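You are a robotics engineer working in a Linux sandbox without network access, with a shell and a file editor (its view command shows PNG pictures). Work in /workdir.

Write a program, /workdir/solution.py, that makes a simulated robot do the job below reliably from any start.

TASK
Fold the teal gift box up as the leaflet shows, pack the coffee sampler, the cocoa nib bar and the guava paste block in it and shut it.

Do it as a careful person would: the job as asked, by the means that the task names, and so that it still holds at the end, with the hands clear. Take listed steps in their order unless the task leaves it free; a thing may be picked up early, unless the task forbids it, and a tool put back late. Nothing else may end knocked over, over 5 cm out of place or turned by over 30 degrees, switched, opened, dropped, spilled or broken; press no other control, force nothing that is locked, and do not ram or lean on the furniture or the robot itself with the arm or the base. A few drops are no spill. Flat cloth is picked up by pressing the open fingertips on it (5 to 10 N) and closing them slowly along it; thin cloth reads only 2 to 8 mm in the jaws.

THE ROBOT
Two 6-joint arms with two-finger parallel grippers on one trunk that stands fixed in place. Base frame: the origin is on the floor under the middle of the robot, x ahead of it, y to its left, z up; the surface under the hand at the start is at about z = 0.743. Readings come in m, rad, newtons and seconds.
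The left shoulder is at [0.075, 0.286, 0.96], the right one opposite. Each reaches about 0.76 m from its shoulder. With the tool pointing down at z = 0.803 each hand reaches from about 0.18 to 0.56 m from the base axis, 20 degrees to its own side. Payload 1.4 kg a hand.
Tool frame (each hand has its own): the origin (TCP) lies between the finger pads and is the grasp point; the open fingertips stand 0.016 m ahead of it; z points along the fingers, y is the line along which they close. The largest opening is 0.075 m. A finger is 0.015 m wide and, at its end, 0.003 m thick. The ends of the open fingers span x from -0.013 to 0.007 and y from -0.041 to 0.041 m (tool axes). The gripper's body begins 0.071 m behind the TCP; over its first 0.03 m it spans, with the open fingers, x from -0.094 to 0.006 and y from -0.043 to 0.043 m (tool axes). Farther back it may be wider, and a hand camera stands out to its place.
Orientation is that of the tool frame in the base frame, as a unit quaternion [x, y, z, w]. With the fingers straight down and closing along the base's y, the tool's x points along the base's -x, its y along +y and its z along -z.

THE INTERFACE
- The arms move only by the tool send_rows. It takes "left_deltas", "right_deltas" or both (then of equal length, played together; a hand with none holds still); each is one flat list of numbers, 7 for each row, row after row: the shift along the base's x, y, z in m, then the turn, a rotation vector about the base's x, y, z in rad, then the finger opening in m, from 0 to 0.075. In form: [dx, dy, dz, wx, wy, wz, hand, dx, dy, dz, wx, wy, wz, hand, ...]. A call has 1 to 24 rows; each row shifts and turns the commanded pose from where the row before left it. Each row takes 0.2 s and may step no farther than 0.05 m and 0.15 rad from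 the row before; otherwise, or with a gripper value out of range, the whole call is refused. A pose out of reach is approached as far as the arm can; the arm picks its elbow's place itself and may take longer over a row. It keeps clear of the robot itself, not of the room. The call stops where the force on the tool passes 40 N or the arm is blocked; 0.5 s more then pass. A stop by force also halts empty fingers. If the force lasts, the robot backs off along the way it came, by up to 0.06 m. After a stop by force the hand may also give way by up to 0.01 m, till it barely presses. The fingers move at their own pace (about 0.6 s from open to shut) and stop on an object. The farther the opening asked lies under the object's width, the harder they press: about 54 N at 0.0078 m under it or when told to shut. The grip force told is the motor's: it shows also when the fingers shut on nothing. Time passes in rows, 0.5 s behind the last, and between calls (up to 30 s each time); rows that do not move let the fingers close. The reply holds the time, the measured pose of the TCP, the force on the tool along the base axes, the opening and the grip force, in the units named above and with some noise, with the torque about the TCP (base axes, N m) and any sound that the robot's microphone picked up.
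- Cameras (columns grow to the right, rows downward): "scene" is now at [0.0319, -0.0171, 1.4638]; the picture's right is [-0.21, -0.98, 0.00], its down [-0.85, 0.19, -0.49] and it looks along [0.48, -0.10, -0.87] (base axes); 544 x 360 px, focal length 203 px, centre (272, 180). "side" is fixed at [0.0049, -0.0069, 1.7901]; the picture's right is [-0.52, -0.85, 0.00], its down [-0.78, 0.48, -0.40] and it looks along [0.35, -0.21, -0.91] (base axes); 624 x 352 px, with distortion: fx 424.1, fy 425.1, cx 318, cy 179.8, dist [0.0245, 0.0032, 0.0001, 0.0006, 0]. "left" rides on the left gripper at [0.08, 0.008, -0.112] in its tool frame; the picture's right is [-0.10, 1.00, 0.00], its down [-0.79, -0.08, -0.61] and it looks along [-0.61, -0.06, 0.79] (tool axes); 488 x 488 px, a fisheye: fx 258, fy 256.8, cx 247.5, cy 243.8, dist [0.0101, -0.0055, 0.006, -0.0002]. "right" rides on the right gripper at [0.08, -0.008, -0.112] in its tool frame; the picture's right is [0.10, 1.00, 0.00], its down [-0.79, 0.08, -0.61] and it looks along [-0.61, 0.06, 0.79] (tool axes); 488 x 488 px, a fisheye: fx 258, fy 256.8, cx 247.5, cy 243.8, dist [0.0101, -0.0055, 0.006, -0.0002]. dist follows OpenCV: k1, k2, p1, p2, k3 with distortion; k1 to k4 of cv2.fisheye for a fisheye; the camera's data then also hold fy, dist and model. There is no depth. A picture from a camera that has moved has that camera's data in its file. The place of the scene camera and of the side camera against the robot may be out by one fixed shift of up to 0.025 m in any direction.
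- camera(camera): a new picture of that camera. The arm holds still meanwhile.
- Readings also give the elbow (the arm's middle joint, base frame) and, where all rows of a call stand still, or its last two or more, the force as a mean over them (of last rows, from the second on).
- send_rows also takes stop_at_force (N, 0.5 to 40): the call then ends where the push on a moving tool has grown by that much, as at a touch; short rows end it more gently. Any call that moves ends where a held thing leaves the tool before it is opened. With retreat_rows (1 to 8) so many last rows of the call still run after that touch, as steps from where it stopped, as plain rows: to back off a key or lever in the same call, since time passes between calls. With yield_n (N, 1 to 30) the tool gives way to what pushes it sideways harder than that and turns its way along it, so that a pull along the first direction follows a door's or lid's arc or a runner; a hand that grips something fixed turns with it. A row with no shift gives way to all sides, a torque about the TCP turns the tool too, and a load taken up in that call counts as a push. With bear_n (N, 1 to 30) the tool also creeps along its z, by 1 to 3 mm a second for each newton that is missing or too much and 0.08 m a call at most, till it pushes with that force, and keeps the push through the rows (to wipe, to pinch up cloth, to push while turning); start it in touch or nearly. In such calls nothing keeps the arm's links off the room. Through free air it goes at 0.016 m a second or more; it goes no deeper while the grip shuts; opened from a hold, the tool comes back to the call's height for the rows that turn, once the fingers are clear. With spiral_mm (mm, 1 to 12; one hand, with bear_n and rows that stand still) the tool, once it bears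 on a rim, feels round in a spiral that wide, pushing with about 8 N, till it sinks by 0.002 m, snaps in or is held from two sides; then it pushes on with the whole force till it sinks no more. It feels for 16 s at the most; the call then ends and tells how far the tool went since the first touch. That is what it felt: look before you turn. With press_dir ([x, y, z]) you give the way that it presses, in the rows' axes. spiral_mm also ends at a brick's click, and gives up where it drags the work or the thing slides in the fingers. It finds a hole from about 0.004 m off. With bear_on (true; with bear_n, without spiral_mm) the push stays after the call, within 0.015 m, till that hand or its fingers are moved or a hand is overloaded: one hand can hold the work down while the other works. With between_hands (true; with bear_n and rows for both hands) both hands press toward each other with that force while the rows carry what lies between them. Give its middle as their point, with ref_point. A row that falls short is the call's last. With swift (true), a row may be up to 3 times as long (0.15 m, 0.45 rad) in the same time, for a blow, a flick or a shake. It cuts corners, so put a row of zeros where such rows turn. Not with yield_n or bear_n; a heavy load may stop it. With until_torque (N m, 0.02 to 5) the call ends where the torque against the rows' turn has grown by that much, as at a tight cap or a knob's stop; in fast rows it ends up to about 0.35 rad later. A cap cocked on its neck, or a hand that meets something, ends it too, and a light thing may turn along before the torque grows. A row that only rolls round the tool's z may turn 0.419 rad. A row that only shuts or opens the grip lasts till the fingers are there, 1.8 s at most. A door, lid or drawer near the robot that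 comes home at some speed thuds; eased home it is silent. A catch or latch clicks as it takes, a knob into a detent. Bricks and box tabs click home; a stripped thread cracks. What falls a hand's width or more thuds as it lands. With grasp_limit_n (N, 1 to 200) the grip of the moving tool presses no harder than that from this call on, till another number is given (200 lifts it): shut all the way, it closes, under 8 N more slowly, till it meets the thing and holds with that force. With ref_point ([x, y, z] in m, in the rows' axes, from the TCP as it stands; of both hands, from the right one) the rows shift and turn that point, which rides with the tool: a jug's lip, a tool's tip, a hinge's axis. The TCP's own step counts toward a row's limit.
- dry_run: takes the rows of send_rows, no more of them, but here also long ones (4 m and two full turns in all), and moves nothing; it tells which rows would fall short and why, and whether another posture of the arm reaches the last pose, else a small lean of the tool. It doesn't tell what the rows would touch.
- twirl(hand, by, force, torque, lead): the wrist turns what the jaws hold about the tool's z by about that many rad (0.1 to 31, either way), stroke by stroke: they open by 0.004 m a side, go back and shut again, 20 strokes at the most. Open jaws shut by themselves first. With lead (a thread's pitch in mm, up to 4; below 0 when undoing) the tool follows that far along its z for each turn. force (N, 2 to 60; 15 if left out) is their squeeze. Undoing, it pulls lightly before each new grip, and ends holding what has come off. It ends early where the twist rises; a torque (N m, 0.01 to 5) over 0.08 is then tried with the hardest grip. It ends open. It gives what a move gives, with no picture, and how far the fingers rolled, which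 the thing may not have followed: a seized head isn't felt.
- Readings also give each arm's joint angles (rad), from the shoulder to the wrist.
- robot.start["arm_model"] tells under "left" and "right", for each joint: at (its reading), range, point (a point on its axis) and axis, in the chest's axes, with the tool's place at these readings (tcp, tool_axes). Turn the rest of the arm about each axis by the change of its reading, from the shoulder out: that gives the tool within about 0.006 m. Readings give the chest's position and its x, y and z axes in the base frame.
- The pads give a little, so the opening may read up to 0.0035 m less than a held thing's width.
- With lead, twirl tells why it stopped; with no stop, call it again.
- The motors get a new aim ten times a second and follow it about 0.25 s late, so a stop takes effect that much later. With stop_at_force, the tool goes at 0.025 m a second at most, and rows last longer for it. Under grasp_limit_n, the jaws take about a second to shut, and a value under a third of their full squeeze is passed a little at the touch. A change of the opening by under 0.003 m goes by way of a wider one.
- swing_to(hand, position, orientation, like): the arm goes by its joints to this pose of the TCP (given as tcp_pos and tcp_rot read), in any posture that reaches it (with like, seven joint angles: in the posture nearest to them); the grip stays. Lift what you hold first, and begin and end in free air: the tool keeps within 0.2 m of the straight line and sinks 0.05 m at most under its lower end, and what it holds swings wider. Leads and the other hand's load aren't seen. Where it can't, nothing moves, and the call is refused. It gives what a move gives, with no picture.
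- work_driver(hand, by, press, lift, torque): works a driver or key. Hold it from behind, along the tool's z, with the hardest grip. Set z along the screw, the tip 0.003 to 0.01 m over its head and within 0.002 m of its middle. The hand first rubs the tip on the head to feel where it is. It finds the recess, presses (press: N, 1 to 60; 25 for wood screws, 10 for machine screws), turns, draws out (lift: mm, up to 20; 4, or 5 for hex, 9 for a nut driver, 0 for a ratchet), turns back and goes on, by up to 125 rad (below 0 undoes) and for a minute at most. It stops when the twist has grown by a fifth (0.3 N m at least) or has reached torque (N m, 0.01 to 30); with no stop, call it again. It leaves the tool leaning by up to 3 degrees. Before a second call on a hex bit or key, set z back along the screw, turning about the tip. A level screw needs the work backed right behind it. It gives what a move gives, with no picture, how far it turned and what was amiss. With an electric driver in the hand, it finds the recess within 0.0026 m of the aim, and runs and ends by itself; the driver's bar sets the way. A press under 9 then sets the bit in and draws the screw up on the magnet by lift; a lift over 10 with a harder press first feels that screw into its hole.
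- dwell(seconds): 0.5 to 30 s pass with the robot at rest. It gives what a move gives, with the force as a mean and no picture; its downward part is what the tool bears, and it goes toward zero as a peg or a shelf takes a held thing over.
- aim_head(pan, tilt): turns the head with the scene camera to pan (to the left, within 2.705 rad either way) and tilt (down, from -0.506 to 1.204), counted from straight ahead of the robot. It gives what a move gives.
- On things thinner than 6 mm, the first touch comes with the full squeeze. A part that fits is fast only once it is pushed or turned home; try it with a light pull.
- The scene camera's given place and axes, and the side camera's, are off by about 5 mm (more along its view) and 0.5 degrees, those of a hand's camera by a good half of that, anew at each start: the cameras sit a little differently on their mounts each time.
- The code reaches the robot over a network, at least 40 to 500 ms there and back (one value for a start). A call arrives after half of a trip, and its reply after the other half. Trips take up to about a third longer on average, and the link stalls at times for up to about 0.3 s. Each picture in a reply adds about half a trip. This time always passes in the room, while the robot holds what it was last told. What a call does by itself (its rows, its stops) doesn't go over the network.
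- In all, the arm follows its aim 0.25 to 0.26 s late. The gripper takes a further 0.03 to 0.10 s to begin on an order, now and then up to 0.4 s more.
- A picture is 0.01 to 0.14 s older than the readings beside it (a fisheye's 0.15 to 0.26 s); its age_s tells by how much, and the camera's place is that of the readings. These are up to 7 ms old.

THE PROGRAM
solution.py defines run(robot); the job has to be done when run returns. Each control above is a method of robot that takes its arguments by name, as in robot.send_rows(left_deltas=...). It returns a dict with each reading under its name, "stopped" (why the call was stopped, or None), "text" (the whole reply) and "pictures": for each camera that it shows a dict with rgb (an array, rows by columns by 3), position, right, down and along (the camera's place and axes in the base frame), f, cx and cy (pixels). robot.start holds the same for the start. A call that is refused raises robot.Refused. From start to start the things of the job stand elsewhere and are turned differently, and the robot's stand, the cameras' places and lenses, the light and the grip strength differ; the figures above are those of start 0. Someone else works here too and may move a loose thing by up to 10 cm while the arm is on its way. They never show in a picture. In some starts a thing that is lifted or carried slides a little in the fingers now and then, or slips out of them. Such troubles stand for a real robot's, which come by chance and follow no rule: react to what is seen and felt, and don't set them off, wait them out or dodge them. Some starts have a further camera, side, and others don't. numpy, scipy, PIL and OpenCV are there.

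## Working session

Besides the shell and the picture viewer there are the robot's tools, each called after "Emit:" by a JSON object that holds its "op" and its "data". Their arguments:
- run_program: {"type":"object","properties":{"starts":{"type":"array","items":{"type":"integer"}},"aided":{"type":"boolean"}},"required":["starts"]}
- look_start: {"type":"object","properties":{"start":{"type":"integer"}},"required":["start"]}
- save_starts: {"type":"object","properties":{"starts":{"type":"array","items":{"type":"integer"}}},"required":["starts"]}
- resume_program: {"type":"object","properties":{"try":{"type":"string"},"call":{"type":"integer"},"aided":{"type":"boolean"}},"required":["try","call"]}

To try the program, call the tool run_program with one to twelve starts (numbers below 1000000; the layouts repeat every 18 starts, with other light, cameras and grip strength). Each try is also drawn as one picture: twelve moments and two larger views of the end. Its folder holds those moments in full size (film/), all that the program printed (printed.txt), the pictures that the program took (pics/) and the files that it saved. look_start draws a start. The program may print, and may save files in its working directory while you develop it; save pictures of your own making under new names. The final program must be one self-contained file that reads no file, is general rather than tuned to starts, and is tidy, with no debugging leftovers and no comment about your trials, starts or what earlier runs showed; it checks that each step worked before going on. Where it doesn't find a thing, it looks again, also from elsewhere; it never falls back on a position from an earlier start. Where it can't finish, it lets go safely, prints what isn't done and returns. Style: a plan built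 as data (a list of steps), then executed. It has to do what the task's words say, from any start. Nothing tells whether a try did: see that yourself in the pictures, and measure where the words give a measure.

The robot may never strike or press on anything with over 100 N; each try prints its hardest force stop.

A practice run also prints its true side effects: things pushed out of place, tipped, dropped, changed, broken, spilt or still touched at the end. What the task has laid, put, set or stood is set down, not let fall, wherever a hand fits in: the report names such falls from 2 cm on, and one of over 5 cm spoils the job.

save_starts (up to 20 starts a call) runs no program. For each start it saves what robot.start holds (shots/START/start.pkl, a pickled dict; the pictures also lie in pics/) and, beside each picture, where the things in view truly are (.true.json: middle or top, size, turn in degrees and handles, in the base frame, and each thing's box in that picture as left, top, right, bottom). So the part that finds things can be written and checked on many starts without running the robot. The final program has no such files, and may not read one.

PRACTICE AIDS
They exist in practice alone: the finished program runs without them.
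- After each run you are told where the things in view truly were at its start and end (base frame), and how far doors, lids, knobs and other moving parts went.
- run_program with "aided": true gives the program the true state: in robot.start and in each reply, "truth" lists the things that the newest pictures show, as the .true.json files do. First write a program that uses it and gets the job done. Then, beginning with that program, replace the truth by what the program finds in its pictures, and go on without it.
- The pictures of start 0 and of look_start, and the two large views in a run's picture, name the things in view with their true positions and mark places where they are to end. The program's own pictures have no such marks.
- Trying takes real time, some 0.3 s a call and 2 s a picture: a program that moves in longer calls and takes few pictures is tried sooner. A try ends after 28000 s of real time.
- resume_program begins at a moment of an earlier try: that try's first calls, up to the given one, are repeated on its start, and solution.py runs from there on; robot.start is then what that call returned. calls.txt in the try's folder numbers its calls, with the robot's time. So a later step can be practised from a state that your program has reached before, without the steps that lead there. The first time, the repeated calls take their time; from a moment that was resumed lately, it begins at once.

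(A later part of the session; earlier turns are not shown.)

```bash
cd /workdir; cat src/a_core.py src/c_job.py
```

```text
import re
from collections import namedtuple
from contextlib import contextmanager, suppress
from functools import partial
from itertools import product

import cv2
import numpy as np
from scipy.spatial.transform import Rotation

# Lengths are in mm and the angles of poses and creases in degrees, except inside the arm model.
HANDS = ('left', 'right')
SIDE = {'left': -1, 'right': 1}
OTHER = {'left': 'right', 'right': 'left'}
TABLE = 743.0


class Trouble(Exception):
    """A step did not work out."""


class Blocked(Trouble):
    """A move was stopped by the force on a hand."""


# ---------------------------------------------------------------- rotations

def turn(w):
    return cv2.Rodrigues(np.asarray(w, float))[0]


def turn_of(R):
    return Rotation.from_matrix(R).as_rotvec()


def rot_x(deg):
    return turn([np.radians(deg), 0, 0])


def rot_y(deg):
    return turn([0, np.radians(deg), 0])


def rot_z(deg):
    return turn([0, 0, np.radians(deg)])


def wrap(deg):
    return (deg + 180) % 360 - 180


def sin(deg):
    return np.sin(np.radians(deg))


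def cos(deg):
    return np.cos(np.radians(deg))


def ramp(x, xs, **lists):
    return {key: np.interp(x, xs, ys) for key, ys in lists.items()}


# ---------------------------------------------------------------- the arms

DOWN = np.diag([-1.0, 1, -1])
FLANGE = np.array([[0, 0, 1.0], [0, 1, 0], [-1, 0, 0]])
UPPER_ARM, FOREARM, WRIST = 264.0, np.array([245.0, 0, 60]), 74.1
TCP = np.array([44, 0, 166.3])
LIMITS = np.array([[-2.58, 3.02], [-1.535, 2.059], [0.035, 3.054],
                   [-1.535, 1.535], [0.035, 3.106], [-2.059, 2.059]])
STIFFNESS = np.array([80, 80, 80, 10, 10, 10]) * 1e3      # N mm / rad
STICTION = np.array([4, 12, 9, 7, 7, 4]) * 1e-3           # rad


def arm_foot(hand):
    return np.array([60, -300 * SIDE[hand], 960.0])


def forward(hand, q):
    """The tool's place and axes, and a point and the axis of each joint."""
    s, foot = SIDE[hand], arm_foot(hand)
    R1 = turn([0, 0, s * q[0]])
    shoulder = foot + 20 * R1[:, 0]
    R2 = R1 @ turn([0, q[1], 0])
    elbow = shoulder + UPPER_ARM * R2[:, 2]
    R3 = R2 @ turn([0, q[2] - np.pi / 2, 0])
    bend = elbow + R3 @ FOREARM
    R4 = R3 @ turn([0, q[3], 0])
    wrist = bend + WRIST * R4[:, 0]
    R5 = R4 @ turn([0, 0, -s * (q[4] - np.pi / 2)])
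    R = R5 @ turn([s * q[5], 0, 0]) @ FLANGE
    points = np.array([foot, shoulder, elbow, bend, wrist, wrist])
    axes = np.array([[0, 0, s], R1[:, 1], R1[:, 1], R1[:, 1], -s * R4[:, 2], s * R5[:, 0]])
    return wrist + R @ TCP, R, points, axes


def inverse(hand, p, R):
    """Joint angles for a tool pose, and how far they are from the nearest limit."""
    s = SIDE[hand]
    wrist = p - R @ TCP - arm_foot(hand)
    bearing = np.arctan2(wrist[1], wrist[0])
    R1 = turn([0, 0, bearing])
    z = R1.T @ R[:, 2]
    swing = np.arcsin(np.clip(z[1], -1, 1))
    pitch = np.arctan2(-z[2], z[0])
    pitch += 2 * np.pi * (pitch < -1.5)
    u = np.hypot(wrist[0], wrist[1]) - 20 - WRIST * np.cos(pitch)
    v = wrist[2] + WRIST * np.sin(pitch)
    fore = np.linalg.norm(FOREARM)
    c = (u * u + v * v - UPPER_ARM ** 2 - fore ** 2) / (2 * UPPER_ARM * fore)
    e = np.arccos(np.clip(c, -1, 1))
    q2 = np.arctan2(u, v) - np.arctan2(fore * np.sin(e), UPPER_ARM + fore * np.cos(e))
    q3 = e + np.arctan2(FOREARM[2], FOREARM[0])
    rest = (R1 @ turn([0, pitch, 0]) @ turn([0, 0, swing])).T @ R @ FLANGE.T
    q = np.array([s * bearing, q2, q3, pitch - q2 - q3 + np.pi / 2, np.pi / 2 - s * swing,
                  s * np.arctan2(rest[2, 1], rest[1, 1])])
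    return q, min((q - LIMITS[:, 0]).min(), (LIMITS[:, 1] - q).min(), 3 * (1 - c))


def weight_torques(hand, q):
    """Rough torques (N m) of the arm's own weight about its joints."""
    p, R, points, axes = forward(hand, q)
    lumps = [((points[1] + points[2]) / 2, 1.0, 1), (points[2], 0.4, 1), ((points[2] + points[3]) / 2, 0.7, 2),
             (points[3], 0.4, 2), (points[4], 0.4, 3), (p - R @ [30, 0, 110], 0.7, 5)]
    return sum((np.cross(at - points, [0, 0, -9.81e-3 * kg]) * axes).sum(1) * (np.arange(6) <= last)
               for at, kg, last in lumps)


# The parts of an arm's error vector, with their usual values and spreads.
ZEROS, SAG, FOOT_SHIFT, FOOT_TILT, EYE_SHIFT, EYE_TILT = (slice(a, b) for a, b in (
    (0, 6), (6, 9), (9, 12), (12, 15), (15, 18), (18, 21)))
SCALE = 21
ARM_USUAL = np.r_[[0] * 6, [0.0015] * 3, [0] * 3, 0, -0.01, 0, [0] * 6, -0.007]
ARM_SPREAD = np.r_[[0.012] * 3, 0.035, 0.035, 0.06, [0.001] * 3, [6] * 3, [0.008] * 3, [2.5] * 3, [0.005] * 3, 0.004]


def joint_errors(errors, torques):
    return errors[ZEROS] + np.r_[0, errors[SAG] * torques[1:4], 0, 0]


def true_pose(hand, q, errors, torques):
    p, R = forward(hand, q + joint_errors(errors, torques))[:2]
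    tilt, foot = turn(errors[FOOT_TILT]), arm_foot(hand)
    return tilt @ (p - foot) * (1 + errors[SCALE]) + foot + errors[FOOT_SHIFT], tilt @ R


def joints_for(hand, p, R, errors):
    """The joint readings at which the tool truly has this pose, and their margin to the limits."""
    tilt, foot = turn(errors[FOOT_TILT]), arm_foot(hand)
    q, margin = inverse(hand, tilt.T @ (p - foot - errors[FOOT_SHIFT]) / (1 + errors[SCALE]) + foot, tilt.T @ R)
    q = q - joint_errors(errors, weight_torques(hand, q))
    return q, min(margin + 0.05, (q - LIMITS[:, 0]).min(), (LIMITS[:, 1] - q).min())


# A waypoint: the TCP's place and axes, the opening, the force to exert and its point in tool axes.
Way = namedtuple('Way', 'p R grip push point', defaults=(np.zeros(3), np.zeros(3)))


def fingertip(opening, finger):
    """A fingertip in tool axes; finger is +1 or -1 along the tool's y, or 0 for the middle."""
    return np.array([-2.5, finger * opening / 2, 16])


PALM = np.array([0, 0, -71.0])

# The corners of a hand's camera, body and wrist, in tool axes.
HAND_CORNERS = np.array([(x, s * y, z) for x, y, z in ((106, 25, -100), (106, 25, -140), (-94, 43, -60), (-94, 43, -100),
                                                       (6, 43, -70), (-84, 40, -180), (-4, 40, -180)) for s in (1, -1)])


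def room_to_stand(way):
    """How far the hand stays in front of the robot's own stand."""
    x, _, z = (way.p + HAND_CORNERS @ way.R.T).T
    return (x - np.interp(z, [930, 1000], [160, 140])).min()


class Arms:
    """Moves the hands through waypoints, allowing for the arms' errors, stiction and softness."""

    def __init__(self, robot):
        self.robot = robot
        self.reply = dict(robot.start)
        self.errors = {h: ARM_USUAL for h in HANDS}
        self.sent = {h: self.reading(h) for h in HANDS}     # the poses that the robot was last told
        self.adrift = set()                                 # the hands for which a stop has left that in doubt
        self.joints, self.slack, self.way = {}, {}, {}
        self.trim = {h: np.zeros(3) for h in HANDS}
        self.heard = 0
        for h in HANDS:
            self.restart(h, min(self.opening(h), 75))

    def reading(self, hand):
        return (np.array(self.reply[hand + '_tcp_pos']) * 1e3,
                Rotation.from_quat(self.reply[hand + '_tcp_rot']).as_matrix())

    def opening(self, hand):
        return self.reply[hand + '_grip_width'] * 1e3

    def pose(self, hand):
        q = inverse(hand, *self.reading(hand))[0]
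        return true_pose(hand, q, self.errors[hand], weight_torques(hand, q))

    def restart(self, hand, grip):
        """Makes the hand's next move begin where the hand is."""
        self.joints[hand] = inverse(hand, *self.reading(hand))[0]
        self.slack[hand] = np.zeros(6)
        self.way[hand] = Way(*self.pose(hand), grip)

    def margin(self, hand, *ways):
        """How far the joints stay from their limits at these waypoints, and the hand from the stand (rad or dm)."""
        return min(min(joints_for(hand, way.p, way.R, self.errors[hand])[1], room_to_stand(way) / 100) for way in ways)

    def reaches(self, hand, *ways):
        """Whether the robot itself finds these waypoints within reach."""
        poses = [self.sent[hand]] + [forward(hand, joints_for(hand, way.p, way.R, self.errors[hand])[0])[:2] for way in ways]
        rows = [float(x) for (p, R), (p_next, R_next) in zip(poses, poses[1:])
                for x in (*(p_next - p) / 1e3, *turn_of(R_next @ R.T), 0.075)]
        return 'fall short' not in self.robot.dry_run(**{hand + '_deltas': rows})['text']

    def eased(self, hand, way):
        """A waypoint, with the hand tilted a little about its fingertip if that brings it within reach."""
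        for _ in range(6):
            if self.margin(hand, way) > 0.03:
                break
            tilts = [turn(0.035 * sign * axis) @ way.R for axis in np.eye(3) for sign in (1, -1)]
            way = max((way._replace(R=R, p=way.p + (way.R - R) @ way.point) for R in tilts), key=partial(self.margin, hand))
        return way

    def rows(self, hand, ways):
        (p, R), rows = self.sent[hand], []
        for way in ways:
            self.trim[hand] *= np.exp(-np.linalg.norm(way.p - self.way[hand].p) / 150)
            self.way[hand] = way
            q = joints_for(hand, way.p + self.trim[hand], way.R, self.errors[hand])[0]
            self.slack[hand] = np.clip(self.slack[hand] + 10 * (q - self.joints[hand]), -STICTION, STICTION)
            self.joints[hand] = q
            tcp, axes_now, points, axes = forward(hand, q)
            give = np.cross(axes, tcp + axes_now @ way.point - points) @ way.push / STIFFNESS
            aim = np.clip(q + self.slack[hand] + give, LIMITS[:, 0] + 0.01, LIMITS[:, 1] - 0.01)
            p_next, R_next = forward(hand, aim)[:2]
            shift, spin = p_next - p, turn_of(R_next @ R.T)
            share = min(1, 49 / (np.linalg.norm(shift) + 1e-9), 0.149 / (np.linalg.norm(spin) + 1e-9))
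            rows += [*(shift * share / 1e3), *(spin * share), np.clip(way.grip, 0, 75) / 1e3]
            p, R = p + shift * share, turn(spin * share) @ R
        self.sent[hand] = (p, R)
        return [float(x) for x in rows]

    def move(self, paths, step=30, carrying=False, **options):
        """Plays {hand: waypoints}, the hands' n-th waypoints together."""
        dense = {h: [self.way[h]] for h in paths}
        for i in range(max(map(len, paths.values()))):
            ends = {h: (dense[h][-1], self.eased(h, path[min(i, len(path) - 1)])) for h, path in paths.items()}
            n = 1 + int(max(max(np.linalg.norm(b.p - a.p) / step, np.linalg.norm(turn_of(b.R @ a.R.T)) / min(0.11, step / 150),
                                np.linalg.norm(b.push - a.push) / 8) for a, b in ends.values()))
            for h, (a, b) in ends.items():
                spin = turn_of(b.R @ a.R.T)
                dense[h] += [Way(a.p + (b.p - a.p) * t, turn(spin * t) @ a.R, b.grip,
                                 a.push + (b.push - a.push) * t, a.point + (b.point - a.point) * t)
                             for t in np.arange(1, n + 1) / n]
        for h in paths:
            note_margin(self, h, dense[h][1:])  #D
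            if self.margin(h, *dense[h][1:]) < min(self.margin(h, dense[h][0]), 0) - 0.03:
                raise Trouble(f'the {h} hand cannot reach')
        dense = {h: ways[1:] for h, ways in dense.items()}
        while dense[h]:
            self.reply = self.robot.send_rows(**{h + '_deltas': self.rows(h, dense[h][:24]) for h in dense}, **options)
            self.heard += self.reply['text'].count('click')
            stop, done = self.reply['stopped'], 24
            short = [h for h in dense if h + ' hand out of reach' in self.reply['text']]
            if stop or short:
                dense = {**{h: [self.way[h]] * len(dense[[*dense][0]]) for h in HANDS}, **dense}
                for h in HANDS if stop else short:
                    self.sent[h] = self.reading(h)
                    self.adrift.add(h)
                    self.restart(h, self.way[h].grip)
                if stop and (carrying or 'left the tool' not in stop):
                    raise (Blocked if 'force' in stop else Trouble)(stop)
                if stop:
                    done = int(re.search(r'stopped in row (\d+)', self.reply['text'])[1])
                elif any(np.linalg.norm(self.miss(h, dense[h][:24][-1])) > 25 for h in short):
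                    raise Trouble(f'the {short[0]} hand fell short')
            dense = {h: ways[done:] for h, ways in dense.items()}

    def swing(self, goals, **options):
        """Takes {hand: waypoint} through free air, turning each joint evenly."""
        paths = {}
        for h, goal in goals.items():
            first, last = (joints_for(h, way.p, way.R, self.errors[h])[0] for way in (self.way[h], self.eased(h, goal)))
            paths[h] = [Way(*true_pose(h, q, self.errors[h], weight_torques(h, q)), goal.grip)
                        for q in np.linspace(first, last, 5)[1:-1]] + [goal]
        self.move(paths, step=45, **options)
        for h in self.adrift & set(goals):
            self.pin_down(h)

    def pin_down(self, hand):
        """Tells the robot outright where a hand in free air is meant to be."""
        p, R = self.sent[hand]
        try:
            self.reply = self.robot.swing_to(hand=hand, position=(p / 1e3).tolist(), like=list(self.reply[hand + '_joint angles']),
                                             orientation=Rotation.from_matrix(R).as_quat().tolist())
        except self.robot.Refused as refusal:
            log('  pin refused', refusal)  #D
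            return
        if not self.reply['stopped']:
            self.adrift.remove(hand)

    def miss(self, hand, way):
        """From where a waypoint's fingertip is to where it should be."""
        p, R = self.pose(hand)
        return way.p + way.R @ way.point - p - R @ way.point

    def correct(self, *hands, most=15):
        """Adds what the hands now miss their waypoints by to their later aims."""
        for h in hands:
            self.trim[h] = np.clip(self.trim[h] + self.miss(h, self.way[h]), -most, most)

    def forget(self):
        for h in HANDS:
            self.trim[h] = np.zeros(3)

    def settle(self, *hands, within=1.5, most=15):
        """Aims further until the hands have got to their last waypoints."""
        for _ in range(3):
            if max(np.linalg.norm(self.miss(h, self.way[h])) for h in hands) < within:
                break
            self.correct(*hands, most=most)
            self.move({h: [self.way[h]] for h in hands})

    def wait(self, seconds):
        self.reply = self.robot.dwell(seconds=seconds)
        self.heard += self.reply['text'].count('click')


# ---------------------------------------------------------------- the job

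def berth(x):
    """The place straight ahead at which the box faces the robot."""
    return np.array([x, 0, -90.0])


def offset(place, goal):
    return np.r_[goal[:2] - place[:2], wrap(goal[2] - place[2])]


def drawn_back(way, mm):
    return way._replace(p=way.p - way.R[:, 2] * mm, push=np.zeros(3))


class Job:
    """What is known about the things on the table, and moves in the box's terms."""

    def __init__(self, robot):
        self.robot = robot
        self.arms = Arms(robot)
        self.sight = Sight(self.arms)
        self.goods = {}             # where each good was last seen: x, y and turn
        self.table_views = []
        self.leaflet = None         # how far ahead it stands
        self.measured = False
        self.clicked = set()        # the sides whose tabs are home
        self.packed = set()

    def way(self, hand, X, Y, Z, lean=0, roll=0, nod=0, yaw=0, gap=0, finger=0, push=(0, 0, 0), grip=None,
            place=None, floor=0):
        """A waypoint for a fingertip in the box's frame, with X counted towards the hand's own side.

        At roll 0 the fingers close along X, at roll 90 along Y; finger +1 is the outer or the far one.
        With lean the wrist goes to the hand's own side, with nod away from the lid.
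        """
        s = SIDE[hand]
        origin, B = frame(self.sight.place if place is None else place)
        R = B @ rot_z(s * yaw) @ rot_x(nod) @ rot_y(s * lean) @ rot_z(90 + s * roll) @ DOWN
        point = fingertip(gap, -s * finger)
        p = origin + B @ [s * X, Y, Z] - R @ point
        lowest = p[2] + R[2] @ fingertip(0, 0) - np.abs(R[2, :2]) @ [6.5, gap / 2 + 2]
        p[2] += max(TABLE + floor - lowest, 0)
        return Way(p, R, gap if grip is None else grip, B @ np.multiply(push, [s, 1, 1]), point)

    def behind(self, hand, panel, spot, folds, force=0, off=4.5, **how):
        """A waypoint for a fingertip on the outer face of a panel, at a spot of the flat blank, pushing it."""
        mirror = np.array([SIDE[hand], 1, 1])
        R, t = folded({**self.sight.folds, **folds})[panel]
        return self.way(hand, *(mirror * (R @ (mirror * [*spot, -off]) + t)), push=mirror * R[:, 2] * force, **how)

    def tip(self, hand, finger=0):
        """Where a fingertip is, in the terms of way()."""
        s = SIDE[hand]
        (origin, B), (p, R) = frame(self.sight.place), self.arms.pose(hand)
        return B.T @ (p + R @ fingertip(self.arms.opening(hand), -s * finger) - origin) * [s, 1, 1]

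    def go(self, hand, *ways, **options):
        self.arms.move({hand: ways}, **options)

    def both(self, at, *specs, **options):
        """Both hands through the waypoints at(hand, *spec)."""
        self.arms.move({h: [at(h, *spec) for spec in specs] for h in HANDS}, **options)

    def hover(self, hands, X=270, Y=-30, Z=180, **how):
        """Swings open hands to a pose in the air beside the box."""
        x, y, _ = self.sight.place
        place = (np.clip(x, 330, 430), np.clip(y, -50, 50), -90)
        self.arms.swing({h: self.way(h, X, Y, Z, **{'gap': 75, 'place': place, 'roll': 20, **how}) for h in hands})

    def let_go(self):
        """Opens the hands where they are and takes them back, up and out of the work, each as far as it can go."""
        arms = self.arms
        arms.forget()
        for h in HANDS:
            arms.restart(h, min(arms.opening(h) + 28, 75))
        for leg, h in product(('open', 'back', 'up', 'out', 'rest'), HANDS):
            way = arms.way[h]
            low = way.p[2] < TABLE + 190
            shift = {'back': low * (np.array([0, 0, 20]) - 60 * way.R[:, 2]), 'up': [0, 0, max(TABLE + 170 - way.p[2], 0)],
                     'out': [0, -SIDE[h] * np.clip(250 + SIDE[h] * (way.p[1] - self.sight.place[1]), 0, 200), 0]}.get(leg, 0)
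            goals = [way._replace(p=way.p + shift + [ahead, 0, 0]) for ahead in (0, 25, -25, 50, -50, 90, -90)]
            try:
                if leg == 'open':
                    self.go(h, *[way] * 4, grasp_limit_n=200)
                elif leg == 'rest':
                    self.hover([h], 300, -20, 170)
                else:
                    self.go(h, max(goals, key=lambda goal: min(arms.margin(h, goal), 0.1)), step=20)
            except (Trouble, self.robot.Refused) as trouble:
                print(f'  trouble while letting go: {trouble}')

    def look(self, before, loose, spread):
        """Finds the box's shape anew, from what it is thought to be and from what it was before."""
        sight = self.sight
        if not self.measured:
            self.hover(HANDS, 300, -20, 170)
            self.find_blank()
            return
        self.hover(HANDS, 165, -10, 170, lean=25, roll=80)
        views = [sight.take(h) for h in HANDS]
        fast = {f'{h} {part}': 90 for h in self.clicked for part in ('outer', 'top', 'inner', 'front ear', 'back ear')}
        sight.expect(fast)
        self.hover(HANDS, 300, -20, 170)
        views.append(sight.take('scene'))
        for wider in (False, True):
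            sight.doubt(30, 12, {name: 25 if wider or name in loose else spread for name in FOLDS if name not in fast})
            starts = [sight.shape.copy(), np.r_[before[:3], [fast.get(name, a) for name, a in zip(FOLDS, before[3:])]]]
            if wider:
                starts += [starts[0] + np.r_[80 * cos(a), 80 * sin(a), np.zeros(17)] for a in range(0, 360, 90)]
            fits = sight.fit(views, sight.search(views, starts), (5, 4, 3, 3))
            compare(self)  #D
            if fits:
                return
        raise Trouble('the box is not to be made out')

    def glance(self, hand):
        """Finds the box's place anew while the other hand is at work on it."""
        sight = self.sight
        views = [sight.take(hand), sight.take('scene')]
        sight.doubt(25, 6, {'lid': 3})
        fits = sight.fit(views, sight.search(views, [sight.shape.copy()]), (5, 4, 3, 3))
        compare(self)  #D
        return fits

    def find_blank(self):
        """Finds the flat blank anywhere on the table."""
        for pan in (0, 0.5, -0.5):
            self.robot.aim_head(pan=pan, tilt=1.05)
            view = self.sight.take('scene')
            match, self.sight.place[:] = search_blank(view)
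            self.sight.doubt(25, 4, {})
            if match > 0.4 and self.sight.fit([view], self.sight.shape, (8, 8, 7, 7, 4, 3), learn=True):
                log('match', round(match, 2)); compare(self)  #D
                return view
        raise Trouble('the blank is not in sight')

    def calibrate(self, poses, place):
        """Learns the arms' errors from pictures of the flat blank, taken in various postures."""
        for at, how in poses:
            self.arms.move({h: [self.way(h, *at, gap=75, place=place, **how)] for h in HANDS}, step=45)
            for h in HANDS:
                ok = self.sight.fit([self.sight.take(h)], self.sight.shape, (35, 25, 15, 8, 5, 3, 3), learn=True)
                log('  cal', h, ok, self.sight.note)  #D

    def spot(self, view, name, around, reach, in_box=False):
        """Notes a good's place if the view shows it there, and tells whether it does."""
        score, place = find_good(view, name, around, reach, in_box)
        log('  spot', name[:5], round(score, 2), place.round(), true_good(self, name))  #D
        if score > 0.8:
            self.goods[name] = place
        return score > 0.8

    def survey(self, names):
        """Looks over the table from one pose after another, till these goods have been seen clearly."""
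        best = dict.fromkeys(names, (0.8, None))
        self.table_views = []
        for X, Y, Z, roll in ((330, 30, 220, 80), (230, 0, 220, 80), (450, 30, 220, 80), (330, -60, 200, 0), (330, 120, 180, 20)):
            self.hover(HANDS, X, Y, Z, roll=roll, nod=8, place=berth(370))
            views = [self.sight.take(camera) for camera in (*HANDS, 'scene')]
            self.table_views += views
            for name, view in product(names, views):
                match = find_good(view, name, (420, view.at[1] * 0.8), 650 if view is views[2] else 380)
                best[name] = max(best[name], match, key=lambda match: match[0])
            log('survey', [(n[:5], round(s, 2), p is not None and p.round(), true_good(self, n)) for n, (s, p) in best.items()])  #D
            if len(self.table_views) > 3 and all(score > 0.86 for score, _ in best.values()):
                break
        for name, (_, place) in best.items():
            self.goods.pop(name, None)
            if place is not None:
                self.goods[name] = place
```

```bash
cd /workdir; cat src/d1_goods.py dev/dbg.py; cat dev/sm.sh; cat dev/ed.py
```

```text
# ---------------------------------------------------------------- handling the goods

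# How a good is held: the hand, the turn of the grip against the good, and the hand's nod and lean.
Hold = namedtuple('Hold', 'hand twist nod lean')

# Each good's place across the box: where it is lowered, where it is set down, and its tilt on the way.
SLOTS = {'coffee sampler': (-42, -45, 9), 'cocoa nib bar': (16, 3, 0), 'guava paste block': (52, 50, -9)}


def at_good(job, name, hold, place, up=0, grip=75, tilt=0):
    """The waypoint at which a hand has a good that lies at this place, or so much above it."""
    width, _, height = GOODS[name].size
    lean = hold.lean + SIDE[hold.hand] * tilt
    Z = max(height - 13, 4) + abs(sin(lean)) * width / 2 + up
    return job.way(hold.hand, 0, -5 - max(up - 60, 0) * sin(hold.nod), Z, nod=hold.nod, lean=lean, grip=grip,
                   place=(*place[:2], place[2] + hold.twist))


def best_hold(job, name, nods, goal=None):
    """The most comfortable hold with which a good can be picked up, and set down lengthwise at a goal."""
    place, rated = job.goods[name], []
    hand = 'left' if place[1] > 0 else 'right'
    for flip, skew, nod, lean in product((0, 180), (0, -12, 12, -24, 24), nods, (0,) if goal is None else (0, -8, 8, -15, 15)):
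        hold, ways, margin = Hold(hand, flip + skew, nod, lean), [], 0.25
        for spot in [place] if goal is None else [place, (*goal, -90 - hold.twist)]:
            if margin > 0.03:
                ways += [at_good(job, name, hold, spot, up) for up in (100, 55, 0)]
                margin = min(margin, job.arms.margin(hand, *ways[-3:]))
        if margin > 0.03:
            rated.append((abs(skew) / 100 + abs(lean) / 100 + abs(nod - 25) / 600 - margin, hold, ways))
    return next((hold for _, hold, ways in sorted(rated, key=lambda r: r[0])[:25] if job.arms.reaches(hand, *ways)), None)


def holds(job, name, hand):
    return abs(job.arms.opening(hand) + 1.5 - GOODS[name].size[0]) < 6


def pick(job, name, choose):
    """Picks a good up, looking again till it lies where the hand expects it."""
    for _ in range(4):
        if name not in job.goods:
            job.survey([name])
        hold = name in job.goods and choose()
        if not hold:
            raise Trouble(f'the {name} is out of sight or reach')
        place = job.goods[name]
        job.hover([OTHER[hold.hand]], 300, -20, 170)
        job.arms.swing({hold.hand: at_good(job, name, hold, place, 100)})
        if not job.spot(job.sight.take(hold.hand), name, place, 140):
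            del job.goods[name]
        elif np.abs(offset(place, job.goods[name])).max() < 20:
            break
    else:
        raise Trouble(f'the {name} was lost from sight')
    hand, at = hold.hand, partial(at_good, job, name, hold, job.goods[name])
    job.go(hand, at(40))
    job.arms.settle(hand, within=3)
    job.go(hand, at(3), step=12)
    job.go(hand, at())
    job.arms.settle(hand)
    job.go(hand, *[at(grip=0)] * 6, grasp_limit_n=30)
    rep(job, 'grip', hand)  #D
    if not holds(job, name, hand):
        raise Trouble(f'the hand missed the {name}')
    job.arms.trim[hand][:] = 0
    job.go(hand, at(35, 0), carrying=True)
    if not holds(job, name, hand):
        raise Trouble(f'the {name} did not come along')
    return hold


@contextmanager
def minding(job, name, hold):
    """Lays a held good back where it came from, if it cannot be taken where it should go."""
    origin = job.goods[name]
    try:
        yield
    except (Trouble, job.robot.Refused):
        job.goods.pop(name, None)
        if holds(job, name, hold.hand) and job.arms.way[hold.hand].grip == 0:
            job.arms.restart(hold.hand, 0)
            way = job.arms.way[hold.hand]
            job.go(hold.hand, way._replace(p=np.r_[way.p[:2], max(way.p[2], TABLE + 100)]), carrying=True)
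            job.go(hold.hand, at_good(job, name, hold, origin, 90, 0), carrying=True)
            put_down(job, name, hold, origin)
        raise


def in_the_way(job, spot):
    """Whether a good at this spot could be touched while the box is slid about and folded."""
    place = job.sight.place
    for _ in range(8):
        goal = next_stroke(job, place)
        for share in (0, 0.5, 1):
            origin, B = frame(place + offset(place, goal) * share)
            if np.linalg.norm(origin[:2] + CARD.points @ B[:2, :2].T - spot[:2], axis=1).min() < 70:
                return True
        place = goal
    return abs(spot[1]) < (340 if spot[0] < 600 else 230)


def free_spots(job, name):
    """Spots of bare table beside the work, the best first. The last ones are too near to pack from."""
    x0, y0, _ = job.goods[name]
    u, v = np.meshgrid(np.arange(-60.0, 61, 6), np.arange(-48.0, 49, 6))
    wide = np.meshgrid(np.arange(200.0, 680, 6), np.arange(-580.0, 580, 6))
    bare = np.float32(np.max([table_map(view, *wide)[0] for view in job.table_views], 0))
    spots = []
    for x, y in product(range(320, 600, 30), np.sign(y0) * np.array([375, 410, 445, 480, 515])):
        others = [place for other, place in job.goods.items() if other != name]
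        if not in_the_way(job, (x, y)) and all(np.hypot(x - p[0], y - p[1]) > 108 for p in others):
            share = cv2.remap(bare, np.float32(x + u - 200) / 6, np.float32(y + v + 580) / 6, cv2.INTER_LINEAR)
            own = np.hypot(x + u - x0, y + v - y0) < 65
            if np.maximum(share, own).mean() > 0.96:
                spots.append((np.hypot(x - x0, y - y0) + 0.6 * abs(x - 400), (x, y)))
    spots = [spot for _, spot in sorted(spots)]
    return [spot for spot in spots if spot[0] >= 380][:12] + [spot for spot in spots if spot[0] < 380]


PACKING_NODS = (24, 29, 34, 40)


def lies_ready(job, name):
    return name in job.goods and not in_the_way(job, job.goods[name]) and bool(best_hold(job, name, PACKING_NODS))


def put_down(job, name, hold, place):
    hand, at = hold.hand, partial(at_good, job, name, hold, place)
    job.arms.swing({hand: at(45, 0)}, carrying=True)
    job.go(hand, at(12, 0), at(0, 0), step=12, carrying=True)
    job.arms.settle(hand, within=2.5)
    job.go(hand, *[at(0)] * 4, at(40), at(100))
    job.goods.pop(name, None)
    job.spot(job.sight.take(hand), name, place, 140)


def set_aside(job, name):
    """Lays a good lengthwise beside the work."""
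    chosen = {}

    def choose():
        for spot in free_spots(job, name):
            chosen['spot'], hold = spot, best_hold(job, name, range(-30, 51, 10), spot)
            if hold:
                return hold

    hold = pick(job, name, choose)
    log('aside', hold, chosen)  #D
    with minding(job, name, hold):
        put_down(job, name, hold, np.array([*chosen['spot'], -90 - hold.twist]))


def look_in(job, name, hand):
    """Looks into the box from above, and notes whether a good lies on its floor."""
    job.goods.pop(name, None)
    for X, Y, Z in ((10, -45, 150), (-25, -50, 175)):
        job.go(hand, job.way(hand, X, Y - 15, Z, nod=15, gap=75), job.way(hand, X, Y, Z, gap=75))
        if job.spot(job.sight.take(hand), name, job.sight.place, 70, in_box=True):
            shift = offset(job.sight.place, job.goods[name])
            middle = rot_z(-job.sight.place[2])[:2, :2] @ shift[:2]
            if (np.abs(middle) + np.abs(rot_z(shift[2])[:2, :2]) @ GOODS[name].size[:2] / 2 < [92, 64]).all():
                job.packed.add(name)
            break
    job.hover([hand])


def overhang(job, name, hand):
    """How much farther than meant a good that is held over the box sticks out towards the robot."""
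    view, (p, R), B = job.sight.take(hand), job.arms.pose(hand), frame(job.sight.place)[1]
    _, length, height = GOODS[name].size
    underside = p + R @ fingertip(0, 0) + B @ [0, 5, -max(height - 13, 4)]
    across, along = np.meshgrid(np.arange(-8.0, 9, 2), np.arange(15.0, 100))
    teal = view.sample(view.teal, view.project(underside + np.dstack([across, -along]) @ B[:, :2].T)) > 0.05
    beyond = np.convolve(teal.mean(1), np.ones(5) / 5, 'same') > 0.5
    return along[beyond].min(initial=100) - length / 2


def pack(job, name):
    """Lays a good in its slot in the box."""
    if name not in job.goods:
        look_in(job, name, 'left')
        if name in job.packed:
            return
        job.survey([name])
    if name in job.goods and not best_hold(job, name, PACKING_NODS):
        set_aside(job, name)
    hold = pick(job, name, lambda: best_hold(job, name, PACKING_NODS))
    hand, (entry, slot, tilt) = hold.hand, SLOTS[name]
    (origin, B), Y = frame(job.sight.place), 9

    def at(X, up, grip=0):
        place = np.r_[origin[:2] + B[:2, :2] @ [X, Y], job.sight.place[2] - hold.twist]
        return at_good(job, name, hold, place, up + 3, grip, tilt)

    with minding(job, name, hold):
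        job.arms.swing({hand: at(SIDE[hand] * 250, 45)}, carrying=True)
        job.go(hand, at(SIDE[hand] * 190, 90), carrying=True)
        job.go(hand, at(entry, 90), at(entry, 66), carrying=True)
        job.arms.settle(hand)
        job.robot.tag = 'over'  #D
        slid = overhang(job, name, hand)
        job.robot.tag = ''; rep(job, f'over {slid:.0f}', hand)  #D
        if not -19 < slid < 24:
            raise Trouble(f'the {name} is held too near its end')
        Y += np.clip(slid - np.clip(slid, -5, 5), -10, 12)
        job.go(hand, at(entry, 27), step=15, carrying=True)
        job.arms.settle(hand)
        job.go(hand, at(entry, 4), at(slot, 2), at(slot, 0), step=8, carrying=True)
    rep(job, 'down', hand)  #D
    gap = GOODS[name].size[0] + 6
    job.go(hand, *[at(slot, 0, gap)] * 3, at(slot + 27 * sin(tilt), 27, gap), step=10)
    job.go(hand, at(slot + 60 * sin(tilt), 107, gap))
    look_in(job, name, hand)


import pickle, base64, zlib, traceback, sys
np.set_printoptions(precision=1, suppress=True, linewidth=220, legacy='1.25')
_LOG = []
def log(*a):
    if not _LOG: _LOG.append(open('log.txt', 'w'))
    _LOG[0].write(' '.join(str(x) for x in a) + '\n'); _LOG[0].flush()
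def print(*a): log('PRINT', *a)
def key(n): return n.replace('teal gift box ', '').replace(' wall top', ' top').replace(' wall', '').replace('lid wing', 'wing').replace(' flap', '')
def short(n): return ''.join(w[0] for w in n.split()).upper() if ' ' in n else n
class Spy:
    def __init__(s, robot, n0=0):
        s.rb = robot; s.start = robot.start; s.Refused = robot.Refused; s.last = dict(robot.start); s.n = n0; s.k = 0; s.tag = ''; s.job = None; s.T = {}; s.stage = ''; s.prev = {}
    def __getattr__(s, name):
        def call(**k):
            s.n += 1
            r = getattr(s.rb, name)(**k); s.last = {**s.last, **r}
            for t in r.get('truth') or []: s.T[key(t['name'])] = dict(t, n=s.n)
            if name == 'camera':
                s.k += 1; c = k['camera']; d = dict(s.last); d['pictures'] = {c: r['pictures'][c]}
                if s.job: d['state'] = s.job.sight.state.copy(); d['spread'] = np.float32(s.job.sight.spread)
                pickle.dump(d, open(f'shot{s.k:03d}_{s.tag or s.stage}_{c}.pkl', 'wb'))
            else:
                note = [l[:110] for l in r['text'].split('\n') if l and not l.startswith(('time', 'left_', 'right_', 'chest', 'head', 'left joints', 'right joints', 'stops so far'))]
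                if note: log(f"  !{s.n} t={s.last['time']:.0f}", *note)
            return r
        return call
def truth(j, age=0): return {n: t for n, t in j.robot.T.items() if t['n'] >= j.robot.n - age}
def true_place(j):
    b = j.robot.T.get('teal gift box'); return b and np.array([b['centre'][0] * 1e3, b['centre'][1] * 1e3, b['yaw']])
def true_good(j, n):
    b = j.robot.T.get(n); return b and f"true{np.array([*np.array(b['centre']) * 1e3 - [0, 0, 743], b['yaw']]).astype(int)}" + (f"tilt{b['tilt']}" if b['tilt'] else '')
def changed(j):
    out = []
    for n, t in sorted(truth(j).items()):
        if 'now' in t and abs(t['now'] - j.robot.prev.get(n, 0)) > 2.5: out.append(f"{short(n)}={t['now']:.0f}"); j.robot.prev[n] = t['now']
    return ' '.join(out)
def rep(j, tag='', hand=None, finger=0):
    b = j.robot.T.get('teal gift box')
    pos = f"{hand[0]}{j.tip(hand, finger).round().astype(int)} g{j.arms.opening(hand):.0f} F{(frame(j.sight.place)[1].T @ j.robot.last[hand + '_force']).round().astype(int)}" if hand else ''
    log(f"  {j.robot.n} {tag}", pos, b and f"box{true_place(j).astype(int)}" + (f" tilt{b['tilt']} z{b['centre'][2]}" if b['tilt'] else ''), changed(j))
def tab(j, tag, hand):
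    T = truth(j); t, i = (T.get(f'{hand} {n}', {}).get('now') for n in ('top', 'inner'))
    log(' ', j.robot.n, tag, j.tip(hand).round(), f"g{j.arms.opening(hand):.1f} gf{j.robot.last[hand + '_grip_force']} F{np.round(j.robot.last[hand + '_force'])} t={t} i={i} heard={j.arms.heard}")
def gauge(j):
    if true_place(j) is not None: j.gauge = offset(true_place(j), j.sight.place); log('gauge', j.gauge, 'errors', [np.degrees(j.arms.errors[h][:6]) for h in HANDS])
def compare(j):
    T = truth(j, 6); f = j.sight.folds; tp = true_place(j); seen = getattr(j, 'said', {}); j.said = dict(f)
    log(' look', j.sight.note, j.sight.place.round(), tp is not None and f"err{offset(tp, j.sight.place) - getattr(j, 'gauge', 0)}",
        ' '.join(f"{short(n)}={a:.0f}" + (f"({T[n]['now']:.0f})" if n in T else '') for n, a in f.items() if abs(a - seen.get(n, 0)) > 3 or n in T and abs(T[n]['now'] - a) > 5))
def snap(j, cam, tag): j.robot.tag = tag; j.robot.camera(camera=cam); j.robot.tag = ''
def note_margin(arms, h, ways):
    m = arms.margin(h, *ways)
    if m < 0:
        w = min(ways, key=lambda w: arms.margin(h, w)); f = sys._getframe()
        names = []
        while f and len(names) < 6: names.append(f'{f.f_code.co_name}:{f.f_lineno}'); f = f.f_back
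        log('  margin', h, round(m, 2), w.p.round(), np.array2string(joints_for(h, w.p, w.R, arms.errors[h])[0], precision=2), names[2:5])
def in_trouble(j, e):
    log('TROUBLE', repr(e)[:100], [f'{f.name}:{f.lineno}' for f in traceback.extract_tb(e.__traceback__)][1:-1])
    for h in HANDS: rep(j, 'exc', h); snap(j, h, 'exc')
    snap(j, 'scene', 'exc')
def save(j, name, index):
    a = j.arms; d = {k: v for k, v in j.__dict__.items() if k not in ('robot', 'arms', 'sight', 'table_views')}
    st = dict(n=j.robot.n, index=index, job=d, state=j.sight.state, spread=j.sight.spread, sent=a.sent, joints=a.joints, slack=a.slack, way={h: tuple(w) for h, w in a.way.items()}, reply={k: v for k, v in j.robot.last.items() if k != 'pictures'})
    pickle.dump(st, open(f'state_{name}.pkl', 'wb'))
def announce(j, step):
    i = PLAN.index(step); j.count = getattr(j, 'count', {}); j.count[i] = j.count.get(i, 0) + 1; name = f'{i}{"abcdefghijklmnopqrstuvwxyzABCDEFG"[j.count[i] - 1]}'; j.robot.stage = name
    log(f"== {name} {step.aim} call {j.robot.n} t={j.robot.last['time']:.0f}"); save(j, name, i)
STATE = None; LAST = 99
def run(robot):
    spy = Spy(robot); st = STATE and pickle.loads(zlib.decompress(base64.b64decode(STATE[min(STATE, key=lambda t: abs(t - robot.start['time']))])))
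    if st: spy.start = {**st['reply'], **robot.start}; spy.last = dict(spy.start); spy.n = st['n']
    j = Job(spy); spy.job = j; first = 0
    if st:
        j.__dict__.update(st['job']); j.count = {}; j.sight.state[:] = st['state']; j.sight.spread = st['spread']; a = j.arms; first = st['index']
        a.sent, a.joints, a.slack, a.way = st['sent'], st['joints'], st['slack'], {h: Way(*w) for h, w in st['way'].items()}
    try:
        for step in PLAN[first:LAST + 1]: perform(j, step)
        log('FINISHED')
        if LAST + 1 < len(PLAN): announce(j, PLAN[LAST + 1])
    except Exception as e:
        log('EXC', repr(e)[:150], [f'{f.name}:{f.lineno}' for f in traceback.extract_tb(e.__traceback__)][1:])
    log('end t=', j.robot.last['time'])
def walls(j, hand):
    T = truth(j); log('     ', ' '.join(f"{short(n)}={T[n]['now']:.0f}" for n in ('front', 'back', 'lid', *[f'{hand} {p}' for p in ('front ear', 'back ear', 'outer', 'top', 'inner', 'wing')]) if n in T))
def VARIANT(j, *vs):
    v = vs[int(abs(j.robot.start['left_tcp_pos'][0]) * 1e4 + abs(j.robot.start['right_tcp_pos'][1]) * 1e4 + .5) % len(vs)]; log('  variant', v); return v
#!/bin/bash
# summary
for d in /workdir/runs/$1*; do echo "#### $(basename $d) $(grep '^== ' $d/log.txt | awk '{print $2}' | tr '\n' ' ')"; grep -E '^(TROUBLE|EXC|FINISHED|end t|let_go)' $d/log.txt | cut -c1-${W:-170}; done
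class F:
    def __init__(s,n): import glob; s.p=glob.glob(f'/workdir/src/{n}_*.py')[0]; s.s=open(s.p).read()
    def R(s,a,b): assert s.s.count(a)==1,(a,s.s.count(a)); s.s=s.s.replace(a,b); s.w(); return s
    def S(s,a,b,new): i=s.s.index(a); k=s.s.index(b,i) if b else len(s.s); s.s=s.s[:i]+new+s.s[k:]; s.w(); return s
    def w(s): open(s.p,'w').write(s.s)
```

```bash
cd /workdir/runs; for s in 75 83 73 80; do echo "### $s"; awk '/^== 23a/{p=1} /^== 24a/{p=0} p' 075_start$s/log.txt | cut -c1-220; done; ls 075_start83 | grep -E 'exc|23'
```

```text
### 75
== 23a fold the tuck call 634 t=1171
-- bring [347.   0. -90.]
  641 front wall r[ 42 -60  39] g2 F[1 0 3] box[412  -6 -91] 
 look (322, 0.8, 1211) [349.  -3. -91.] err[-1.1 -3.2  0.3] 
  655 lid l[ 59  74 144] g33 F[0 0 5] box[353  -2 -93] LW=-4
PRINT   trouble: the hand missed the lid
TROUBLE Trouble('the hand missed the lid') []
  655 exc l[ 59  74 144] g33 F[0 0 5] box[353  -2 -93] 
  656 exc r[293 -18 169] g75 F[ 0 -3 -1] box[353  -2 -93] 
 look (377, 0.87, 1240) [353.   2. -93.] err[-1.1 -0.2 -0.2] 
== 23b fold the tuck call 673 t=1230
  681 lid l[ 58  74 144] g2 F[ 0 -4  4] box[352  -3 -93] LW=-1
  691 top r[ 21  38 165] g0 F[ 1 -1  3] box[352  -3 -95] tuck=127
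 look (396, 0.86, 1284) [352.   1. -94.] err[-2.   0.9  0.4] tuck=72(76)
### 83
== 23a fold the tuck call 655 t=1325
-- bring [347.   0. -90.]
  662 front wall r[ 43 -62  41] g3 F[0 1 0] box[431   4 -91] 
 look (350, 0.86, 874) [350.  -1. -90.] err[ 0.7 -2.   0.1] RT=90(84)
  678 lid l[ 59  74 145] g33 F[0 1 5] box[363   7 -93] LW=-5 lid=-4
PRINT   trouble: the hand missed the lid
TROUBLE Trouble('the hand missed the lid') []
  678 exc l[ 59  74 145] g33 F[0 1 5] box[363   7 -93] 
  679 exc r[300 -19 168] g75 F[ 0 -3  0] box[363   7 -93] 
 look (332, 0.85, 905) [354.   3. -93.] err[ 0.7 -1.9  0.3] RT=90(84)
== 23b fold the tuck call 696 t=1394
  704 lid l[ 57  73 142] g33 F[-2  3  3] box[369   9 -96] 
PRINT   trouble: the hand missed the lid
TROUBLE Trouble('the hand missed the lid') []
  704 exc l[ 57  73 142] g33 F[-2  3  3] box[369   9 -96] 
  705 exc r[305  -4 168] g75 F[-1 -4 -2] box[369   9 -96] 
 look (332, 0.84, 852) [359.   6. -97.] err[-0.5 -0.5 -0.1] RT=90(84)
== 23c fold the tuck call 722 t=1438
-- bring [347.   0. -90.]
  728 front wall l[ 43 -60  39] g2 F[0 1 4] box[370   9 -96] 
 look (349, 0.88, 897) [350.   1. -90.] err[-0.1  0.   0.7] RT=90(84)
  744 lid l[ 58  73 143] g2 F[-2  3  5] box[360   4 -89] LW=-1 lid=-1
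  754 top r[ 19  38 165] g0 F[ 4 -5  1] box[361   4 -91] tuck=124
 look (366, 0.88, 1025) [350.   1. -90.] err[-0.  -0.3  0.6] tuck=71(74) RT=90(84) RI=90(95)
### 73
== 23a fold the tuck call 623 t=1401
-- bring [347.   0. -90.]
  630 front wall l[ 42 -62  39] g2 F[-2 -2  1] box[440   8 -85] 
 look (296, 0.89, 913) [348.   0. -89.] err[ 0.2  1.6 -0.2] tuck=5(0) RT=90(80) RI=90(99)
  646 lid l[ 57  75 144] g2 F[-2  3  0] box[360  -2 -89] 
  656 top r[ 20  37 165] g0 F[ 4 -4  0] box[360  -2 -90] tuck=124
 look (342, 0.88, 987) [351.  -1. -89.] err[ 0.6  1.6 -0.1] tuck=71(73) RT=90(80) RI=90(99)
### 80
== 23a fold the tuck call 633 t=1248
-- bring [347.   0. -90.]
  639 front wall l[ 41 -62  40] g2 F[0 0 0] box[410  -6 -85] 
 look (375, 0.89, 935) [348.   0. -89.] err[-0.2  2.1 -0.7] 
  653 lid l[ 58  73 144] g2 F[0 2 0] box[356  -3 -89] 
  663 top r[ 20  37 166] g0 F[ 4 -5  0] box[356  -2 -91] tuck=124
 look (388, 0.89, 1036) [350.  -1. -90.] err[-0.7  1.1 -0.3] tuck=67(71)
shot023_3a_right.pkl
shot120_23a_left.pkl
shot121_23a_right.pkl
shot122_23a_scene.pkl
shot123_exc_left.pkl
shot124_exc_right.pkl
shot125_exc_scene.pkl
shot126_23a_left.pkl
shot127_23a_right.pkl
shot128_23a_scene.pkl
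shot129_exc_left.pkl
shot130_exc_right.pkl
shot131_exc_scene.pkl
shot132_23b_left.pkl
shot133_23b_right.pkl
shot134_23b_scene.pkl
shot135_23c_left.pkl
shot136_23c_right.pkl
shot137_23c_scene.pkl
shot138_23c_left.pkl
shot139_23c_right.pkl
shot140_23c_scene.pkl
state_23a.pkl
state_23b.pkl
state_23c.pkl
```

```bash
cd /workdir/runs; grep -h -E '^  [0-9]+ lid l' 07[45]_start*/log.txt | cut -c1-160; cat ../dev/v.py; cat ../dev/sq.py
```

```text
  605 lid l[ 57  71 146] g2 F[ 0 -1  2] box[352   0 -91] 
  733 lid l[ 59  71 142] g2 F[ 0 -1  2] box[335  -3 -91] 
  764 lid l[ 58  68 143] g2 F[ 2 -3  1] box[341  -2 -89] tuck=62
  652 lid l[ 60  76 146] g2 F[0 0 0] box[355   1 -89] 
  664 lid l[ 59  73 146] g2 F[-1  3 -1] box[356   1 -90] 
  627 lid l[ 59  73 145] g2 F[ 1 -2  3] box[360   4 -89] 
  683 lid l[ 58  71 149] g2 F[0 3 0] box[359   2 -89] 
  687 lid l[ 59  73 143] g2 F[-1  0  4] box[348   1 -89] 
  646 lid l[ 57  75 144] g2 F[-2  3  0] box[360  -2 -89] 
  677 lid l[ 58  70 144] g2 F[-3  4  2] box[343  -1 -89] 
  655 lid l[ 59  74 144] g33 F[0 0 5] box[353  -2 -93] LW=-4
  681 lid l[ 58  74 144] g2 F[ 0 -4  4] box[352  -3 -93] LW=-1
  653 lid l[ 58  73 144] g2 F[0 2 0] box[356  -3 -89] 
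  694 lid l[ 57  73 143] g2 F[-2  1  5] box[347  -1 -91] 
  678 lid l[ 59  74 145] g33 F[0 1 5] box[363   7 -93] LW=-5 lid=-4
  704 lid l[ 57  73 142] g33 F[-2  3  3] box[369   9 -96] 
  744 lid l[ 58  73 143] g2 F[-2  3  5] box[360   4 -89] LW=-1 lid=-1
  771 lid l[ 58  74 142] g2 F[-1  3  3] box[347   1 -88] 
  843 lid l[ 58  72 143] g2 F[-2  1  4] box[351  -1 -90] 
  749 lid l[ 58  74 144] g2 F[0 0 7] box[353  -1 -91] 
  664 lid l[ 58  73 145] g2 F[ 0 -1  6] box[351   0 -90] 
import sys,glob,pickle,cv2,numpy as np
def lastrun(): return sorted(glob.glob('/workdir/runs/*'),key=lambda p:int(p.split('/')[-1].split('_')[0]))[-1]
def mont(ims,cols,w=None):
    H=max(i.shape[0] for i in ims);W=max(i.shape[1] for i in ims)
    ims=[cv2.copyMakeBorder(i,0,H-i.shape[0],0,W-i.shape[1],0) for i in ims]
    while len(ims)%cols: ims.append(np.zeros_like(ims[0]))
    return np.vstack([np.hstack(ims[i:i+cols]) for i in range(0,len(ims),cols)])
if __name__=='__main__':
    d=lastrun() if sys.argv[1]=='-' else glob.glob('/workdir/runs/'+sys.argv[1]+'*')[0]
    fs=sorted(glob.glob(d+'/shot*.pkl')); cols=int(sys.argv[2]); sc=float(sys.argv[3])
    sel=sys.argv[4:]
    if sel:
        out=[]
        for a in sel:
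            if a[0].isdigit():
                lo,hi=(a.split('-')+[a])[:2]; out+=[f for f in fs if int(lo)<=int(f.split('shot')[-1][:3])<=int(hi)]
            else: out+=[f for f in fs if a in f.split('/')[-1]]
        fs=out
    ims=[]
    for f in fs:
        r=pickle.load(open(f,'rb')); n,c=list(r['pictures'].items())[0]; im=c['rgb']
        if n in('left','right'): im=im[:400]
        im=(255*(im/255.)**0.8).astype(np.uint8)
        k=sc*488/im.shape[1]
        im=cv2.resize(im,None,fx=k,fy=k,interpolation=cv2.INTER_CUBIC if k>1 else cv2.INTER_AREA)
        cv2.putText(im,f.split('/')[-1][4:-4],(3,14),0,0.5,(255,255,0),1); ims.append(im)
    cv2.imwrite('/workdir/pics/a.png',mont(ims,cols)[...,::-1])
import pickle,glob,re,sys
def key(n): return n.replace('teal gift box ', '').replace(' wall top', ' top').replace(' wall', '').replace('lid wing', 'wing').replace(' flap', '')
def short(n): return ''.join(w[0] for w in n.split()).upper() if ' ' in n else n
for d in sorted(glob.glob('07[145]_start*')):
    L=open(d+'/log.txt').read()
    if '== 18a' not in L: continue
    seg=re.split(r'== \d+[a-z] ',L[L.index('== 18a')+7:])[0]
    f=sorted(glob.glob(d+'/shot*square*'))
    if not f: continue
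    T={short(key(t['name'])):t.get('now') for t in pickle.load(open(f[0],'rb'))['truth']}
    ts=re.findall(r' (\w+) \[.*?t=([\d.]+) i=([\d.]+) heard=(\d+)',seg)
    first=next((i for i,t in enumerate(ts) if int(t[3])),None)
    half=re.search(r'half .*\n(.*)',seg)[1].split(); rolled=re.search(r'rolled .*\n(.*)',seg)[1].split()
    print(d[:3],d[-2:],'click@',first,'t',[round(float(t[1])) for t in ts[:3]],'|',' '.join(f'{k}={T[k]:.0f}' for k in ('front','back','RFE','RBE','LFE','LBE','RO','LO') if T.get(k) is not None),'|',' '.join(x for x in half if x[:2] in('RT','RI','RO')),'|',' '.join(rolled))
```

```bash
cd /workdir/dev; python3 v.py 075_start83 3 1.0 123 129 125 131 120 122
```

```text
(no output)
```

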